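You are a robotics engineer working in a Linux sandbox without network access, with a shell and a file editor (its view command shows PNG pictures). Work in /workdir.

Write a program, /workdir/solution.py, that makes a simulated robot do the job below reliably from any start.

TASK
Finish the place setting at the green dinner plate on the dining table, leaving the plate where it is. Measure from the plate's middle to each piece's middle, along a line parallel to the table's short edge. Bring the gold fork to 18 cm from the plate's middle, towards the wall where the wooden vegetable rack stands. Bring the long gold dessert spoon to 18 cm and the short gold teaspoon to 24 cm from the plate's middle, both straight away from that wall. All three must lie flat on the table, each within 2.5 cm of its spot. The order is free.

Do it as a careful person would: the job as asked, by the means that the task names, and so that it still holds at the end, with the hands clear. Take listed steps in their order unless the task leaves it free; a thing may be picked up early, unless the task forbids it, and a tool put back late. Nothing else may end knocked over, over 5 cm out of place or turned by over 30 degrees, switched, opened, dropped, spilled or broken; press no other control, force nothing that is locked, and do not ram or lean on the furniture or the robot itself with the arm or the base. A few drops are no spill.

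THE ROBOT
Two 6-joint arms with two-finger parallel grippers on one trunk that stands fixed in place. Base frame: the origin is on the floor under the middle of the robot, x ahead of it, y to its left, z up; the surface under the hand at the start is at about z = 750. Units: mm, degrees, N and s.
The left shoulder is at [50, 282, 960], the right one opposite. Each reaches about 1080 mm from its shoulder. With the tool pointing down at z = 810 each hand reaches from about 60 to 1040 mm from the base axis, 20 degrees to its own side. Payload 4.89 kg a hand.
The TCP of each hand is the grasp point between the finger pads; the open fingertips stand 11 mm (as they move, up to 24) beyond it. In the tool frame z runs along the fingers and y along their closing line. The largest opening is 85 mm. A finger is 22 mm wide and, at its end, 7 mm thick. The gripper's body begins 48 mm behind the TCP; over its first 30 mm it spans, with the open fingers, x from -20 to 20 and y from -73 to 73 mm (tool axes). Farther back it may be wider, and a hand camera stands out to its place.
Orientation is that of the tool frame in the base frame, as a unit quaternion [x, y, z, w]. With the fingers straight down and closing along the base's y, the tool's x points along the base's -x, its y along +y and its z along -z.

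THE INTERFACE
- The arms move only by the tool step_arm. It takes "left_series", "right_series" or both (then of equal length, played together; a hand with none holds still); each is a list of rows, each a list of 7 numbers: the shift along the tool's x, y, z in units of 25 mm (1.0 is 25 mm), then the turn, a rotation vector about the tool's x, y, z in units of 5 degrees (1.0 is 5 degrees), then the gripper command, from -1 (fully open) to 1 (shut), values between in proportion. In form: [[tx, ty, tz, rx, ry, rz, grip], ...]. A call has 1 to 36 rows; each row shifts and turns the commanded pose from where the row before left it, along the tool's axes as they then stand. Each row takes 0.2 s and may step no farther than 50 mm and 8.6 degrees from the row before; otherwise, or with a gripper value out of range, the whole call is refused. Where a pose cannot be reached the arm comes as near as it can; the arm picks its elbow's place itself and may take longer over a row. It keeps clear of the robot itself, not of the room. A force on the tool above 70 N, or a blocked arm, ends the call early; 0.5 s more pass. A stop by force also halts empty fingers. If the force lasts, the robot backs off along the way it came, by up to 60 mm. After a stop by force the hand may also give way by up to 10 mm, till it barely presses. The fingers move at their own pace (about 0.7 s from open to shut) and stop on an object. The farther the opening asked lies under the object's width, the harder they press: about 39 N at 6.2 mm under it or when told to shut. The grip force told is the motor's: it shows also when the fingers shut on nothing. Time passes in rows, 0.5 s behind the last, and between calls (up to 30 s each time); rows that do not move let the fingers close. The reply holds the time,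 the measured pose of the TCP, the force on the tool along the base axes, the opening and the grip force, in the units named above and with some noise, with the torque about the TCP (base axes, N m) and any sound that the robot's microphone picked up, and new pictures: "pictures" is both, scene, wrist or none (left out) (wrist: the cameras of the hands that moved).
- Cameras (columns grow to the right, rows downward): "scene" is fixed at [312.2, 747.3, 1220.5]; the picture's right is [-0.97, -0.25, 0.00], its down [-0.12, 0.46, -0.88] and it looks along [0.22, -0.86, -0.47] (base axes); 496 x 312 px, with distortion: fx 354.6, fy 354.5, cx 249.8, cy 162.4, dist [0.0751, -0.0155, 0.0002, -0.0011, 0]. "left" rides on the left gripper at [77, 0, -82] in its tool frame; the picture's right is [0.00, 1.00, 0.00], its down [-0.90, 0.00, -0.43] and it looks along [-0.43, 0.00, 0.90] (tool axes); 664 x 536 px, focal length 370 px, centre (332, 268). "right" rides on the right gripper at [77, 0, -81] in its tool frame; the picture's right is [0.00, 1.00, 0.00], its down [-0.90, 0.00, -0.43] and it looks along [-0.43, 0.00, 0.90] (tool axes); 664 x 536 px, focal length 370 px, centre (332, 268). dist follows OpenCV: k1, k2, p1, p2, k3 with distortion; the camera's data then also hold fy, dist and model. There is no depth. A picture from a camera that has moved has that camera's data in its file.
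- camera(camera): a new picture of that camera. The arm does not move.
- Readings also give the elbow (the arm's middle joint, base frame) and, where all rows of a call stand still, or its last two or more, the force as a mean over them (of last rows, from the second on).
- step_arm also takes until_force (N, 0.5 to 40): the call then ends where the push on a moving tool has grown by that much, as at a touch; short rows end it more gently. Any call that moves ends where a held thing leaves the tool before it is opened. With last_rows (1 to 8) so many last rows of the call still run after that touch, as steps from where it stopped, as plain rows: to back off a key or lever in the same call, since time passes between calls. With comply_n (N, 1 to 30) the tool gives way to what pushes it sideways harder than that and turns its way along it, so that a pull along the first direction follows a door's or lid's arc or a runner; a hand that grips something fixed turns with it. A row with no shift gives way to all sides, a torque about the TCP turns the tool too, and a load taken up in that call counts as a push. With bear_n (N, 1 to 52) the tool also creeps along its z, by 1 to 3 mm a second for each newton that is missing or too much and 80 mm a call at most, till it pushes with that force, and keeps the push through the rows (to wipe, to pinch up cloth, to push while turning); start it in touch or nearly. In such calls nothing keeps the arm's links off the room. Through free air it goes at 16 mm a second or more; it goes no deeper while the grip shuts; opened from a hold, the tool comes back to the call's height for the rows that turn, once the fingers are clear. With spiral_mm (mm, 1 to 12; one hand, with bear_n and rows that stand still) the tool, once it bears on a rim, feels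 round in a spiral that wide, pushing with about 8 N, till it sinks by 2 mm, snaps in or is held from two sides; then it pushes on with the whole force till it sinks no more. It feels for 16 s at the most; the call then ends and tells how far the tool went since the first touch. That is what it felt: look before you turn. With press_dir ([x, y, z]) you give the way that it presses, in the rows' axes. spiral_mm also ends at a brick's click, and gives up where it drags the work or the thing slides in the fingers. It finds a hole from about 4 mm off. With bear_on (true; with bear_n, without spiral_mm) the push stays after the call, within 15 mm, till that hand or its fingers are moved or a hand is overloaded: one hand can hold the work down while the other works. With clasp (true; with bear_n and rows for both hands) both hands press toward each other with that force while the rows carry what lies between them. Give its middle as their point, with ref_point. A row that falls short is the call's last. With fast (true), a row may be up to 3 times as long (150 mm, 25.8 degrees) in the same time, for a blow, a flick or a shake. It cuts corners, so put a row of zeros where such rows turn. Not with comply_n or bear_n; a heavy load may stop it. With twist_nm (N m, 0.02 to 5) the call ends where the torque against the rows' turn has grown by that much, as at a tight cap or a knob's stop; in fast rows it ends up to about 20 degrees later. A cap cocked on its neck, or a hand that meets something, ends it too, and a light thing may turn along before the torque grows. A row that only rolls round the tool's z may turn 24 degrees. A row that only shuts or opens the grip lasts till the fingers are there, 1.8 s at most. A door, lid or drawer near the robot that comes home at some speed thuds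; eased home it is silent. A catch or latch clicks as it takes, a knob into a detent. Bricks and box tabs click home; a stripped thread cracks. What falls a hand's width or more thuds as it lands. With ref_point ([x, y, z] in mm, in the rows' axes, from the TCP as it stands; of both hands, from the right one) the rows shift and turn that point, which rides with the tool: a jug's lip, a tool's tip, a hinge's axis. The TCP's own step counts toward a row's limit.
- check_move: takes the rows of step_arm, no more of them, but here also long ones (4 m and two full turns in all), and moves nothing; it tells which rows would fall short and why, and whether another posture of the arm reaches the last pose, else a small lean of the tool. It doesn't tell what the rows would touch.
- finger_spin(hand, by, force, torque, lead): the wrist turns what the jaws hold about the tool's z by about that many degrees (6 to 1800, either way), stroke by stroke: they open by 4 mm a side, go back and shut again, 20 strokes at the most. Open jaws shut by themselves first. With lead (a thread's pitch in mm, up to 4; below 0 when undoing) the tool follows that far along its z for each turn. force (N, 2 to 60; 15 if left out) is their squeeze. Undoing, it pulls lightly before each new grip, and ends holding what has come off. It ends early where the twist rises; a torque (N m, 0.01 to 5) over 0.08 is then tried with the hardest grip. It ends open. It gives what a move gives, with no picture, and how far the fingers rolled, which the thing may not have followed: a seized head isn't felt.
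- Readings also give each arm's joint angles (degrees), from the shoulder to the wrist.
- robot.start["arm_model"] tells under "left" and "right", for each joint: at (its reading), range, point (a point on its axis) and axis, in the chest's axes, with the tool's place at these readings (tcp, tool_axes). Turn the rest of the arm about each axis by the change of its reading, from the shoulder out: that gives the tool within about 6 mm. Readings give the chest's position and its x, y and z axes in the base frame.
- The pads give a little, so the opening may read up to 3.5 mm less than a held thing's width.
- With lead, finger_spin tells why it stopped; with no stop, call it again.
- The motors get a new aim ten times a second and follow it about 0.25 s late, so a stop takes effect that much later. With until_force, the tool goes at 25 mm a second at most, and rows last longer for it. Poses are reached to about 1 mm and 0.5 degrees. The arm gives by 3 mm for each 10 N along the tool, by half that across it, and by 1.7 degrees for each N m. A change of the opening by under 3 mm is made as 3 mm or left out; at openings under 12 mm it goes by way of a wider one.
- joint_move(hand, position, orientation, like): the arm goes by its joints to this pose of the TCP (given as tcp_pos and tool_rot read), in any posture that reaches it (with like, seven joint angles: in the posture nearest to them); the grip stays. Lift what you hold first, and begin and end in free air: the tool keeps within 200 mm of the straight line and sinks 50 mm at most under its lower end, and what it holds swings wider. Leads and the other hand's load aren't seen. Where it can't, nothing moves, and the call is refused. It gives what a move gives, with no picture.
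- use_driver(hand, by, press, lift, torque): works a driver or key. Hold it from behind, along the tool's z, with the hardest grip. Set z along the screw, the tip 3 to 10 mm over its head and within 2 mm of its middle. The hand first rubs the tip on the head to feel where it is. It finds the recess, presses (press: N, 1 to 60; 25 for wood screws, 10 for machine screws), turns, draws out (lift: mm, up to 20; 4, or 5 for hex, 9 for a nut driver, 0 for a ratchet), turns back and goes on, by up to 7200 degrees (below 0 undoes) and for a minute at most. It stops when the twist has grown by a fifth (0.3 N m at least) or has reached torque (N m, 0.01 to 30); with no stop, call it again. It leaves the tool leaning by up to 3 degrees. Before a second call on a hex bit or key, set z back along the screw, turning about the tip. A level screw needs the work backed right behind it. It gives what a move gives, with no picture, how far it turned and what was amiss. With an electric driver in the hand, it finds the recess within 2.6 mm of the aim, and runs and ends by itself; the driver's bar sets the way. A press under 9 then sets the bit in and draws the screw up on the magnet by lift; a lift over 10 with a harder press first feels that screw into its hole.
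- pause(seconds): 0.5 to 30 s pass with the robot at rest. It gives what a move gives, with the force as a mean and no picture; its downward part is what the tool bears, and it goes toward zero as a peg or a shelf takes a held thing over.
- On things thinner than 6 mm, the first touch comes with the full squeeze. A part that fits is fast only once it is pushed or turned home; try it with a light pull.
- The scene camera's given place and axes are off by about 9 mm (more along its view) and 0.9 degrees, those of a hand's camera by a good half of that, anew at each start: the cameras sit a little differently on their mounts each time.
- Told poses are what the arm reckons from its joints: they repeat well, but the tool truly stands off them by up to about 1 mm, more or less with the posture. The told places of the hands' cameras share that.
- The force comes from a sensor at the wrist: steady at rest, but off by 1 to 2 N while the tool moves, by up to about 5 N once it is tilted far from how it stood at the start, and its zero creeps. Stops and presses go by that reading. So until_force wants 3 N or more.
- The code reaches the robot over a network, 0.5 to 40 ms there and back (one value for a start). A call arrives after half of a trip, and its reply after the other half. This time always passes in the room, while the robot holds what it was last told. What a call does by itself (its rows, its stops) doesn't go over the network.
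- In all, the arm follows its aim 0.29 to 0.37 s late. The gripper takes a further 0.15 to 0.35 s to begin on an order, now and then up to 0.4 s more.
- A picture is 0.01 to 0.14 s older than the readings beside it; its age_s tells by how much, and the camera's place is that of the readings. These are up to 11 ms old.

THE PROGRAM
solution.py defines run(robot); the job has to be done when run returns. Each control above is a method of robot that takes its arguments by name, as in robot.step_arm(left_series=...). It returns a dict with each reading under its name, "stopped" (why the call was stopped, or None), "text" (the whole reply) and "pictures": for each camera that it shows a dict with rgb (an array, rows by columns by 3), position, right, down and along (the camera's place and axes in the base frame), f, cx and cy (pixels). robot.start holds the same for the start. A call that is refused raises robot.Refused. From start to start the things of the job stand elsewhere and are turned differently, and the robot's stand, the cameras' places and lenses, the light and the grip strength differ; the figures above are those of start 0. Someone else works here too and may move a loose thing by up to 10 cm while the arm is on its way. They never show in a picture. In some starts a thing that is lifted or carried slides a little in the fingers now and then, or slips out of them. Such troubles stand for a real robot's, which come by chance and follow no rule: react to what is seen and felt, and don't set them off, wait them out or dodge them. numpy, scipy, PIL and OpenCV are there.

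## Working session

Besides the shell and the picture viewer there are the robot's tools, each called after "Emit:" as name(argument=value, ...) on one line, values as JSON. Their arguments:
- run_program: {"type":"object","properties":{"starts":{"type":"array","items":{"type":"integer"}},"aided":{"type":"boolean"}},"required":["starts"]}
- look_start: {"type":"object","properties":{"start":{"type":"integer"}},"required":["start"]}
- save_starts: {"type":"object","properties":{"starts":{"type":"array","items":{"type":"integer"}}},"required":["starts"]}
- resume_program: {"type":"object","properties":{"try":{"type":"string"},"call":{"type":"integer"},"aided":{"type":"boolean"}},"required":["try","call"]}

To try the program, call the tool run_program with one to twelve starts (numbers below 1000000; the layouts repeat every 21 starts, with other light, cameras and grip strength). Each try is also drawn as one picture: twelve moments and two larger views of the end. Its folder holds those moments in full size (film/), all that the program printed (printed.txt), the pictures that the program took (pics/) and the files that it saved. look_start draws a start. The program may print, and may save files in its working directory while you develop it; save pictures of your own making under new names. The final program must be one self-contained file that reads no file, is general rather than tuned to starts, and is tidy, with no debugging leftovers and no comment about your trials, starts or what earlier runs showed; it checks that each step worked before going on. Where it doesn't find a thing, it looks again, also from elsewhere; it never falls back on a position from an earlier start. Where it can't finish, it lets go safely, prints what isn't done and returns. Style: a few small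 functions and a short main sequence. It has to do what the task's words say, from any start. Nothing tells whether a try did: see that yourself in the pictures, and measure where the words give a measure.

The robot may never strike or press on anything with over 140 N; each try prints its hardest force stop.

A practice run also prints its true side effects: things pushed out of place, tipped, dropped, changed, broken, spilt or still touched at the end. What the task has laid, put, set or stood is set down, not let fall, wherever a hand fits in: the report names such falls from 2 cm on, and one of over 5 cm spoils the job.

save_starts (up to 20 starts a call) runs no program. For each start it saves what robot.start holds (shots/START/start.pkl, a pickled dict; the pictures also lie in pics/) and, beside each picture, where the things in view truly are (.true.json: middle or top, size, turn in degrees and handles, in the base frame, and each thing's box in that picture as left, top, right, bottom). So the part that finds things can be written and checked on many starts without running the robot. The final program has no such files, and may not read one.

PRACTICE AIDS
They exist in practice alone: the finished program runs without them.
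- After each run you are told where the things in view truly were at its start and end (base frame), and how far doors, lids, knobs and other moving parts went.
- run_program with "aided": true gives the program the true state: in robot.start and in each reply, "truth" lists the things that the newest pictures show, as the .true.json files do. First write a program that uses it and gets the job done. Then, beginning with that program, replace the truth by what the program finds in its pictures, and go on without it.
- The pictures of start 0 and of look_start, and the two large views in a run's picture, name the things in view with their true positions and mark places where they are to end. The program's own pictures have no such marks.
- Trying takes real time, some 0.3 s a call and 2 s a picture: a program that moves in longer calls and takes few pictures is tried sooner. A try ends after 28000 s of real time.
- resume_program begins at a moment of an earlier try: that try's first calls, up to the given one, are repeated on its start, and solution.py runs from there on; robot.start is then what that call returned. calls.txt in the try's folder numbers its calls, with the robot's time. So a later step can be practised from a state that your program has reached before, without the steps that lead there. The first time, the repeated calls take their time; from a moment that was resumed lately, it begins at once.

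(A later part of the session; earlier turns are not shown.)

Emit:
run_program(starts=[2,3,4,5,6,7,8,10,11,12,13,15], aided=true)

```text
start 2: the program ran to its end; ended at 161 s after 69 calls; force stops 0; side effects: none; picture: runs/007_start2/film.png
truly, at the start (base frame, mm): fork middle [560.0, 230.0, 752.0], turned 105.0 degrees; dining table top [950.0, -80.0, 750.0], turned 90.0 degrees; dessert spoon middle [313.0, 268.0, 753.0], turned -110.0 degrees; teaspoon middle [293.0, -124.0, 753.0], turned 115.0 degrees; dinner plate middle [532.0, -48.0, 762.0], turned 90.0 degrees; orange middle [918.0, -1.0, 799.0], turned 130.0 degrees; mixing bowl middle [950.0, -30.0, 791.0], turned 90.0 degrees; pot of basil middle [950.0, 230.0, 875.0], turned 110.0 degrees; apple middle [981.0, -57.0, 798.0], turned 90.0 degrees
truly, at the end (base frame, mm): fork middle [538.0, 134.0, 752.0], turned 90.0 degrees; dining table top [950.0, -80.0, 750.0], turned 90.0 degrees; dessert spoon middle [531.0, -227.0, 753.0], turned -90.0 degrees; teaspoon middle [536.0, -289.0, 753.0], turned 90.0 degrees
fork: stopped in row 3 (left hand): the held thing left the tool; the commanded pose is now the measured one
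done: the teaspoon is 3 mm from its spot
done: the dessert spoon is 3 mm from its spot
done: the fork is 7 mm from its spot

start 3: the program ran to its end; ended at 136 s after 58 calls; force stops 0; side effects: none; picture: runs/007_start3/film.png
truly, at the start (base frame, mm): fork middle [610.0, 280.0, 752.0], turned 105.0 degrees; dining table top [1000.0, -30.0, 750.0], turned 90.0 degrees; dessert spoon middle [348.0, 303.0, 753.0], turned -110.0 degrees; teaspoon middle [352.0, 26.0, 753.0], turned 115.0 degrees; dinner plate middle [656.0, -44.0, 762.0], turned 90.0 degrees; pot of basil middle [1000.0, 280.0, 875.0], turned 110.0 degrees
truly, at the end (base frame, mm): fork middle [654.0, 137.0, 752.0], turned 90.0 degrees; dining table top [1000.0, -30.0, 750.0], turned 90.0 degrees; dessert spoon middle [651.0, -222.0, 753.0], turned -90.0 degrees; teaspoon middle [655.0, -282.0, 753.0], turned 90.0 degrees
done: the teaspoon is 3 mm from its spot
done: the dessert spoon is 4 mm from its spot
done: the fork is 1 mm from its spot

start 4: the program ran to its end; ended at 166 s after 71 calls; force stops 0; side effects: none; picture: runs/007_start4/film.png
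truly, at the start (base frame, mm): fork middle [510.0, 230.0, 752.0], turned 105.0 degrees; dessert spoon middle [265.0, 178.0, 753.0], turned -110.0 degrees; teaspoon middle [237.0, 73.0, 753.0], turned 115.0 degrees; dinner plate middle [539.0, -122.0, 762.0], turned 90.0 degrees; pot of basil middle [900.0, 230.0, 875.0], turned 110.0 degrees; orange middle [868.0, -1.0, 799.0], turned 130.0 degrees
truly, at the end (base frame, mm): fork middle [532.0, 57.0, 752.0], turned 90.0 degrees; dining table top [900.0, -80.0, 750.0], turned 90.0 degrees; dessert spoon middle [535.0, -303.0, 753.0], turned -90.0 degrees; teaspoon middle [537.0, -363.0, 753.0], turned 90.0 degrees
dessert spoon: stopped in row 14 (right hand): the held thing left the tool; the commanded pose is now the measured one
done: the teaspoon is 5 mm from its spot
done: the dessert spoon is 4 mm from its spot
done: the fork is 5 mm from its spot

start 5: the program ran to its end; ended at 198 s after 80 calls; force stops 0; side effects: none; picture: runs/007_start5/film.png
truly, at the start (base frame, mm): fork middle [510.0, 280.0, 752.0], turned 105.0 degrees; dining table top [900.0, -30.0, 750.0], turned 90.0 degrees; dessert spoon middle [264.0, 258.0, 753.0], turned -110.0 degrees; teaspoon middle [282.0, 149.0, 753.0], turned 115.0 degrees; dinner plate middle [515.0, -14.0, 762.0], turned 90.0 degrees; orange middle [868.0, 49.0, 799.0], turned 130.0 degrees; pot of basil middle [900.0, 280.0, 875.0], turned 110.0 degrees; mixing bowl middle [900.0, 20.0, 791.0], turned 90.0 degrees; apple middle [931.0, -7.0, 798.0], turned 90.0 degrees
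truly, at the end (base frame, mm): fork middle [513.0, 165.0, 752.0], turned 90.0 degrees; dining table top [900.0, -30.0, 750.0], turned 90.0 degrees; dessert spoon middle [507.0, -186.0, 753.0], turned -91.0 degrees; teaspoon middle [520.0, -249.0, 753.0], turned 90.0 degrees
dessert spoon: stopped in row 3 (right hand): the held thing left the tool; the commanded pose is now the measured one
fork: the fingers did not get it
done: the teaspoon is 6 mm from its spot
done: the dessert spoon is 11 mm from its spot
done: the fork is 1 mm from its spot

start 6: the program ran to its end; ended at 172 s after 70 calls; force stops 0; side effects: none; picture: runs/007_start6/film.png
truly, at the start (base frame, mm): fork middle [510.0, 330.0, 752.0], turned 105.0 degrees; dining table top [900.0, 20.0, 750.0], turned 90.0 degrees; dessert spoon middle [300.0, 300.0, 753.0], turned -110.0 degrees; teaspoon middle [262.0, 189.0, 753.0], turned 115.0 degrees; dinner plate middle [620.0, 47.0, 762.0], turned 90.0 degrees; pot of basil middle [900.0, 330.0, 875.0], turned 110.0 degrees; orange middle [868.0, 99.0, 799.0], turned 130.0 degrees; mixing bowl middle [900.0, 70.0, 791.0], turned 90.0 degrees
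truly, at the end (base frame, mm): fork middle [623.0, 228.0, 752.0], turned 90.0 degrees; dining table top [900.0, 20.0, 750.0], turned 90.0 degrees; dessert spoon middle [614.0, -128.0, 753.0], turned -90.0 degrees; teaspoon middle [619.0, -192.0, 753.0], turned 90.0 degrees
teaspoon: stopped in row 3 (right hand): the held thing left the tool; the commanded pose is now the measured one
done: the teaspoon is 1 mm from its spot
done: the dessert spoon is 5 mm from its spot
done: the fork is 5 mm from its spot

start 7: the program ran to its end; ended at 166 s after 69 calls; force stops 0; side effects: none; picture: runs/007_start7/film.png
truly, at the start (base frame, mm): fork middle [510.0, 330.0, 752.0], turned 105.0 degrees; dessert spoon middle [266.0, 186.0, 753.0], turned -110.0 degrees; teaspoon middle [264.0, 74.0, 753.0], turned 115.0 degrees; dinner plate middle [612.0, -1.0, 762.0], turned 90.0 degrees; orange middle [868.0, 99.0, 799.0], turned 130.0 degrees; mixing bowl middle [900.0, 70.0, 791.0], turned 90.0 degrees; apple middle [931.0, 44.0, 798.0], turned 90.0 degrees; pot of basil middle [900.0, 330.0, 875.0], turned 110.0 degrees
truly, at the end (base frame, mm): fork middle [611.0, 180.0, 752.0], turned 90.0 degrees; dining table top [900.0, 20.0, 750.0], turned 90.0 degrees; dessert spoon middle [613.0, -182.0, 753.0], turned -89.0 degrees; teaspoon middle [615.0, -243.0, 753.0], turned 90.0 degrees
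fork: the fingers did not get it
done: the teaspoon is 1 mm from its spot
done: the dessert spoon is 1 mm from its spot
done: the fork is 1 mm from its spot

start 8: the program ran to its end; ended at 135 s after 57 calls; force stops 0; side effects: none; picture: runs/007_start8/film.png
truly, at the start (base frame, mm): fork middle [510.0, 280.0, 752.0], turned 105.0 degrees; dessert spoon middle [267.0, 197.0, 753.0], turned -110.0 degrees; teaspoon middle [264.0, -116.0, 753.0], turned 115.0 degrees; pot of basil middle [900.0, 280.0, 875.0], turned 110.0 degrees; dinner plate middle [555.0, -36.0, 762.0], turned 90.0 degrees; orange middle [868.0, 49.0, 799.0], turned 130.0 degrees; mixing bowl middle [900.0, 20.0, 791.0], turned 90.0 degrees; apple middle [931.0, -7.0, 798.0], turned 90.0 degrees
truly, at the end (base frame, mm): fork middle [555.0, 144.0, 752.0], turned 90.0 degrees; dining table top [900.0, -30.0, 750.0], turned 90.0 degrees; dessert spoon middle [551.0, -217.0, 753.0], turned -90.0 degrees; teaspoon middle [553.0, -276.0, 753.0], turned 90.0 degrees
done: the teaspoon is 2 mm from its spot
done: the dessert spoon is 3 mm from its spot
done: the fork is 3 mm from its spot

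start 10: the program ran to its end; ended at 134 s after 57 calls; force stops 0; side effects: none; picture: runs/007_start10/film.png
truly, at the start (base frame, mm): fork middle [560.0, 280.0, 752.0], turned 105.0 degrees; dining table top [950.0, -30.0, 750.0], turned 90.0 degrees; dessert spoon middle [306.0, 300.0, 753.0], turned -110.0 degrees; teaspoon middle [319.0, -28.0, 753.0], turned 115.0 degrees; dinner plate middle [555.0, -9.0, 762.0], turned 90.0 degrees
truly, at the end (base frame, mm): fork middle [553.0, 166.0, 752.0], turned 90.0 degrees; dining table top [950.0, -30.0, 750.0], turned 90.0 degrees; dessert spoon middle [552.0, -192.0, 753.0], turned -90.0 degrees; teaspoon middle [554.0, -253.0, 753.0], turned 90.0 degrees
done: the teaspoon is 4 mm from its spot
done: the dessert spoon is 2 mm from its spot
done: the fork is 6 mm from its spot

start 11: the program ran to its end; ended at 194 s after 83 calls; force stops 0; side effects: none; picture: runs/007_start11/film.png
truly, at the start (base frame, mm): fork middle [560.0, 280.0, 752.0], turned 105.0 degrees; dessert spoon middle [350.0, 250.0, 753.0], turned -110.0 degrees; teaspoon middle [389.0, -80.0, 753.0], turned 115.0 degrees; dinner plate middle [618.0, -19.0, 762.0], turned 90.0 degrees; pot of basil middle [950.0, 280.0, 875.0], turned 110.0 degrees
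truly, at the end (base frame, mm): fork middle [617.0, 159.0, 752.0], turned 90.0 degrees; dining table top [950.0, -30.0, 750.0], turned 90.0 degrees; dessert spoon middle [613.0, -196.0, 753.0], turned -90.0 degrees; teaspoon middle [620.0, -254.0, 753.0], turned 90.0 degrees
dessert spoon: stopped in row 7 (right hand): the held thing left the tool; the commanded pose is now the measured one
fork: the fingers did not get it
done: the teaspoon is 5 mm from its spot
done: the dessert spoon is 4 mm from its spot
done: the fork is 3 mm from its spot

start 12: the program ran to its end; ended at 199 s after 84 calls; force stops 0; side effects: none; picture: runs/007_start12/film.png
truly, at the start (base frame, mm): fork middle [560.0, 230.0, 752.0], turned 105.0 degrees; dining table top [950.0, -80.0, 750.0], turned 90.0 degrees; dessert spoon middle [310.0, 228.0, 753.0], turned -110.0 degrees; teaspoon middle [292.0, -74.0, 753.0], turned 115.0 degrees; dinner plate middle [577.0, -110.0, 762.0], turned 90.0 degrees; pot of basil middle [950.0, 230.0, 875.0], turned 110.0 degrees; orange middle [918.0, -1.0, 799.0], turned 130.0 degrees
truly, at the end (base frame, mm): fork middle [574.0, 67.0, 752.0], turned 90.0 degrees; dining table top [950.0, -80.0, 750.0], turned 90.0 degrees; dessert spoon middle [570.0, -293.0, 753.0], turned -90.0 degrees; teaspoon middle [576.0, -349.0, 753.0], turned 90.0 degrees
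dessert spoon: stopped in row 3 (right hand): the held thing left the tool; the commanded pose is now the measured one
dessert spoon: stopped in row 3 (right hand): the held thing left the tool; the commanded pose is now the measured one
done: the teaspoon is 2 mm from its spot
done: the dessert spoon is 5 mm from its spot
done: the fork is 4 mm from its spot

start 13: the program ran to its end; ended at 192 s after 84 calls; force stops 0; side effects: none; picture: runs/007_start13/film.png
truly, at the start (base frame, mm): fork middle [510.0, 230.0, 752.0], turned 105.0 degrees; dining table top [900.0, -80.0, 750.0], turned 90.0 degrees; dessert spoon middle [261.0, 160.0, 753.0], turned -110.0 degrees; teaspoon middle [263.0, -15.0, 753.0], turned 115.0 degrees; dinner plate middle [566.0, -60.0, 762.0], turned 90.0 degrees; pot of basil middle [900.0, 230.0, 875.0], turned 110.0 degrees; orange middle [868.0, -1.0, 799.0], turned 130.0 degrees; mixing bowl middle [900.0, -30.0, 791.0], turned 90.0 degrees; apple middle [931.0, -57.0, 798.0], turned 90.0 degrees
truly, at the end (base frame, mm): fork middle [562.0, 123.0, 752.0], turned 91.0 degrees; dining table top [900.0, -80.0, 750.0], turned 90.0 degrees; dessert spoon middle [560.0, -239.0, 753.0], turned -89.0 degrees; teaspoon middle [568.0, -298.0, 753.0], turned 91.0 degrees
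teaspoon: stopped in row 5 (right hand): the held thing left the tool; the commanded pose is now the measured one
teaspoon: stopped in row 3 (right hand): the held thing left the tool; the commanded pose is now the measured one
done: the teaspoon is 5 mm from its spot
done: the dessert spoon is 4 mm from its spot
done: the fork is 2 mm from its spot

start 15: the program ran to its end; ended at 196 s after 85 calls; force stops 0; side effects: none; picture: runs/007_start15/film.png
truly, at the start (base frame, mm): fork middle [560.0, 280.0, 752.0], turned 105.0 degrees; dessert spoon middle [303.0, 157.0, 753.0], turned -110.0 degrees; teaspoon middle [279.0, -9.0, 753.0], turned 115.0 degrees; dinner plate middle [601.0, -11.0, 762.0], turned 90.0 degrees; orange middle [918.0, 49.0, 799.0], turned 130.0 degrees; apple middle [981.0, -7.0, 798.0], turned 90.0 degrees; mixing bowl middle [950.0, 20.0, 791.0], turned 90.0 degrees; pot of basil middle [950.0, 280.0, 875.0], turned 110.0 degrees
truly, at the end (base frame, mm): fork middle [597.0, 166.0, 752.0], turned 91.0 degrees; dining table top [950.0, -30.0, 750.0], turned 90.0 degrees; dessert spoon middle [594.0, -193.0, 753.0], turned -89.0 degrees; teaspoon middle [602.0, -253.0, 753.0], turned 90.0 degrees
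teaspoon: stopped in row 1 (right hand): the held thing left the tool; the commanded pose is now the measured one
teaspoon: stopped in row 7 (right hand): the held thing left the tool; the commanded pose is now the measured one
done: the teaspoon is 2 mm from its spot
done: the dessert spoon is 5 mm from its spot
done: the fork is 5 mm from its spot
```

```bash
cd /workdir; grep -H END runs/007*/log.txt | cut -c10-; for s in 5 7 11; do echo == $s; awk '/PLAN fork/{n++} n==1' runs/007_start$s/log.txt | head -13 | cut -c1-130; done; echo; for s in 2 4 12 13 15; do echo == $s; grep -B2 -A1 'held thing' runs/007_start$s/log.txt | cut -c1-120; done
```

```text
start10/log.txt:END {'teaspoon': (4, 0), 'dessert spoon': (4, 0), 'fork': (5, 0)}
start11/log.txt:END {'teaspoon': (5, 0), 'dessert spoon': (6, 0), 'fork': (2, 0)}
start12/log.txt:END {'teaspoon': (1, 0), 'dessert spoon': (8, 0), 'fork': (4, 0)}
start13/log.txt:END {'teaspoon': (3, 0), 'dessert spoon': (6, 0), 'fork': (5, 0)}
start15/log.txt:END {'teaspoon': (2, 0), 'dessert spoon': (7, 0), 'fork': (5, 0)}
start2/log.txt:END {'teaspoon': (4, 0), 'dessert spoon': (1, 0), 'fork': (6, 0)}
start3/log.txt:END {'teaspoon': (2, 0), 'dessert spoon': (5, 0), 'fork': (2, 0)}
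start4/log.txt:END {'teaspoon': (2, 0), 'dessert spoon': (4, 0), 'fork': (7, 0)}
start5/log.txt:END {'teaspoon': (7, 0), 'dessert spoon': (11, 0), 'fork': (2, 0)}
start6/log.txt:END {'teaspoon': (1, 0), 'dessert spoon': (8, 0), 'fork': (3, 0)}
start7/log.txt:END {'teaspoon': (4, 0), 'dessert spoon': (1, 0), 'fork': (1, 0)}
start8/log.txt:END {'teaspoon': (2, 0), 'dessert spoon': (4, 0), 'fork': (0, 0)}
== 5
PLAN fork left 0 32 [(509.0, 283.0, 195), (512.0, 170.0, 180)]
  t 137.8 left 11 [508.0, 282.8, 930.2] yaw 15 F [0.2, 0.0, 0.1] w 85.1 
  t 138.9 left 2 [508.3, 283.0, 930.1] yaw 15 F [-0.1, 0.2, 0.2] w 85.1 
  t 141.9 left 6 [509.0, 279.2, 807.8] yaw 15 F [0.5, 0.4, 0.2] w 32.3 
  TRUTH fork [510.0, 280.0, 752.0] -> [555.0, 317.0, 752.0] 106.0 tilt 0
  t 144.0 left 7 [509.6, 279.3, 781.2] yaw 15 F [0.2, 0.0, -0.3] w 32.3 
  TRUTH fork [555.0, 317.0, 752.0] -> [572.0, 331.0, 752.0] 106.0 tilt 0
  t 146.3 left 18 [509.6, 279.3, 775.6] yaw 15 F [0.2, 0.4, 1.2] w 32.3 stopped in row 9 (left hand): the force on the tool change
  t 147.8 left 1 [509.6, 279.3, 775.6] yaw 15 F [0.0, 0.0, -0.1] w 0.0 
  TRUTH fork [572.0, 331.0, 752.0] -> [576.0, 316.0, 752.0] 107.0 tilt 0
  t 149.9 left 7 [508.2, 278.6, 930.2] yaw 15 F [0.1, 0.2, -0.1] w 24.0 
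  t 152.6 left 10 [331.1, -0.8, 1209.6] yaw -0 F [0.0, 0.4, -0.3] w 84.8 
  t 153.7 left 2 [331.2, -0.5, 1209.6] yaw -0 F [0.4, 0.8, -0.3] w 84.8 
== 7
PLAN fork left 0 32 [(509.0, 325.0, 195), (607.0, 177.0, 181)]
  t 109.9 left 11 [507.9, 325.2, 930.7] yaw 15 F [-0.4, 0.2, 0.8] w 85.0 
  t 110.9 left 2 [509.0, 324.9, 930.8] yaw 15 F [-0.2, 0.4, 0.9] w 85.0 
  t 113.5 left 6 [508.9, 331.5, 808.0] yaw 15 F [0.0, 0.1, 0.7] w 31.8 
  TRUTH fork [510.0, 330.0, 752.0] -> [545.0, 291.0, 752.0] 104.0 tilt 0
  TRUTH chair [600.0, -431.0, 439.0] -> [600.0, 451.0, 439.0] 3.0 tilt 0
  t 115.5 left 7 [508.7, 330.9, 780.8] yaw 15 F [0.2, 0.1, 0.6] w 31.8 
  TRUTH fork [545.0, 291.0, 752.0] -> [548.0, 288.0, 752.0] 104.0 tilt 0
  t 117.8 left 17 [509.1, 330.8, 773.7] yaw 15 F [0.0, -0.1, 0.6] w 31.8 stopped in row 9 (left hand): the force on the tool chang
  t 119.2 left 1 [509.0, 330.7, 774.2] yaw 15 F [-0.3, 0.0, 2.2] w 0.0 
  t 121.2 left 7 [509.0, 330.4, 929.8] yaw 15 F [0.1, 0.2, -0.2] w 24.1 
  t 124.0 left 11 [329.1, 0.4, 1211.1] yaw 0 F [0.0, 0.5, 0.3] w 85.0 
  t 125.0 left 2 [330.0, 0.2, 1210.6] yaw 0 F [0.1, 0.3, 0.8] w 85.0 
== 11
PLAN fork left 0 32 [(557.0, 283.0, 195), (615.0, 165.0, 180)]
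  t 133.9 left 11 [556.4, 282.7, 930.6] yaw 15 F [0.0, 0.0, 0.0] w 85.2 
  t 135.0 left 2 [556.5, 282.9, 930.5] yaw 15 F [-0.1, -0.3, -0.1] w 85.2 
  t 138.0 left 6 [560.3, 279.2, 807.5] yaw 15 F [0.2, -0.2, 0.2] w 31.6 
  TRUTH fork [560.0, 280.0, 752.0] -> [504.0, 297.0, 752.0] 105.0 tilt 0
  t 140.1 left 7 [559.4, 279.0, 781.3] yaw 15 F [0.2, 0.0, 0.1] w 31.6 
  TRUTH fork [504.0, 297.0, 752.0] -> [473.0, 307.0, 752.0] 106.0 tilt 0
  t 142.8 left 18 [559.3, 278.7, 773.3] yaw 15 F [0.4, 0.0, 0.8] w 32.0 stopped in row 11 (left hand): the force on the tool chang
  t 144.3 left 1 [559.2, 278.7, 773.8] yaw 15 F [0.2, 0.2, 1.3] w 0.0 
  t 146.5 left 7 [558.3, 278.8, 929.8] yaw 15 F [0.1, 0.1, -0.2] w 24.0 
  t 149.5 left 11 [330.8, 1.4, 1210.8] yaw -0 F [0.2, -0.1, -0.1] w 84.8 
  t 150.6 left 2 [331.2, 1.4, 1210.7] yaw -0 F [0.2, 0.2, -0.2] w 84.8 
  t 155.4 left 6 [586.4, -20.6, 1211.3] yaw -0 F [0.3, 0.6, 0.4] w 84.8 

== 2
  t 112.5 left 18 [561.7, 231.1, 773.3] yaw 15 F [0.6, -0.7, 0.4] w 32.0 stopped in row 10 (left hand): the force on the
  t 113.9 left 1 [561.9, 231.1, 774.0] yaw 15 F [0.4, -0.8, 2.3] w 8.3 
  t 115.1 left 3 [561.3, 231.4, 806.7] yaw 15 F [0.5, -0.3, 0.2] w 0.0 stopped in row 3 (left hand): the held thing left
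  t 117.0 left 6 [561.1, 231.1, 929.9] yaw 15 F [0.3, -0.7, -0.1] w 24.0 
== 4
  t 72.8 right 3 [264.5, 178.6, 807.1] yaw -20 F [0.1, -0.4, -0.4] w 8.3 
  TRUTH dessert spoon [266.0, 179.0, 754.0] -> [265.0, 178.0, 786.0] -110.0 tilt 0
  t 76.0 right 35 [281.2, 30.1, 807.9] yaw -75 F [-0.2, 0.0, 0.3] w 0.0 stopped in row 14 (right hand): the held thing l
  TRUTH dessert spoon [265.0, 178.0, 786.0] -> [277.0, 86.0, 753.0] -165.0 tilt 0
== 12
  t 71.2 right 17 [307.0, 229.7, 773.4] yaw -20 F [0.3, -0.3, 0.8] w 32.5 stopped in row 10 (right hand): the force on t
  t 72.6 right 1 [307.1, 230.0, 774.4] yaw -20 F [0.2, -0.8, 3.1] w 8.3 
  t 73.9 right 3 [307.6, 228.3, 807.1] yaw -20 F [0.5, 0.1, -0.3] w 0.0 stopped in row 3 (right hand): the held thing le
  TRUTH dessert spoon [310.0, 228.0, 753.0] -> [305.0, 226.0, 753.0] -110.0 tilt 0
--
  t 102.5 right 18 [305.5, 225.3, 773.8] yaw -20 F [0.2, -0.4, 1.1] w 31.6 stopped in row 11 (right hand): the force on 
  t 104.0 right 1 [305.3, 225.1, 774.2] yaw -20 F [0.0, -0.7, 2.2] w 8.0 
  t 105.3 right 3 [304.9, 224.7, 807.2] yaw -20 F [0.4, 0.1, -0.2] w 0.0 stopped in row 3 (right hand): the held thing l
  TRUTH dessert spoon [305.0, 225.0, 754.0] -> [300.0, 227.0, 753.0] -107.0 tilt 0
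== 13
  t 32.4 right 3 [261.0, -15.3, 806.7] yaw 25 F [0.4, 1.0, -0.9] w 8.4 
  TRUTH teaspoon [263.0, -13.0, 754.0] -> [263.0, -15.0, 786.0] 116.0 tilt 0
  t 33.9 right 21 [336.3, -83.0, 807.4] yaw 39 F [0.1, 0.7, -0.5] w 0.0 stopped in row 5 (right hand): the held thing le
  TRUTH teaspoon [263.0, -15.0, 786.0] -> [295.0, -37.0, 753.0] 134.0 tilt 0
--
  t 61.4 right 18 [292.8, -38.4, 773.3] yaw 44 F [-0.2, 0.2, 0.2] w 31.9 stopped in row 11 (right hand): the force on th
  t 62.9 right 1 [292.9, -38.2, 773.9] yaw 44 F [-0.4, -0.5, 2.7] w 8.4 
  t 64.1 right 3 [292.8, -39.8, 807.7] yaw 44 F [-0.4, 0.5, -0.9] w 0.0 stopped in row 3 (right hand): the held thing le
  TRUTH teaspoon [295.0, -37.0, 754.0] -> [291.0, -32.0, 753.0] 124.0 tilt 0
== 15
  t 31.2 right 3 [276.3, -11.5, 807.5] yaw 25 F [0.0, -0.4, -0.5] w 0.8 
  TRUTH teaspoon [280.0, -10.0, 754.0] -> [289.0, -8.0, 756.0] 121.0 tilt 25
  t 31.7 right 23 [277.4, -11.6, 807.4] yaw 26 F [0.2, -0.1, -0.5] w 0.0 stopped in row 1 (right hand): the held thing l
  TRUTH teaspoon [289.0, -8.0, 756.0] -> [288.0, -7.0, 753.0] 124.0 tilt 0
--
  t 61.4 right 3 [287.0, -9.3, 807.1] yaw 34 F [0.0, -0.6, -0.7] w 8.6 
  TRUTH teaspoon [289.0, -8.0, 754.0] -> [289.0, -8.0, 786.0] 123.0 tilt 1
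  t 63.3 right 22 [410.0, -79.4, 807.9] yaw 75 F [0.0, -0.1, -0.1] w 0.0 stopped in row 7 (right hand): the held thing l
  TRUTH teaspoon [289.0, -8.0, 786.0] -> [377.0, -41.0, 753.0] 156.0 tilt 0
```

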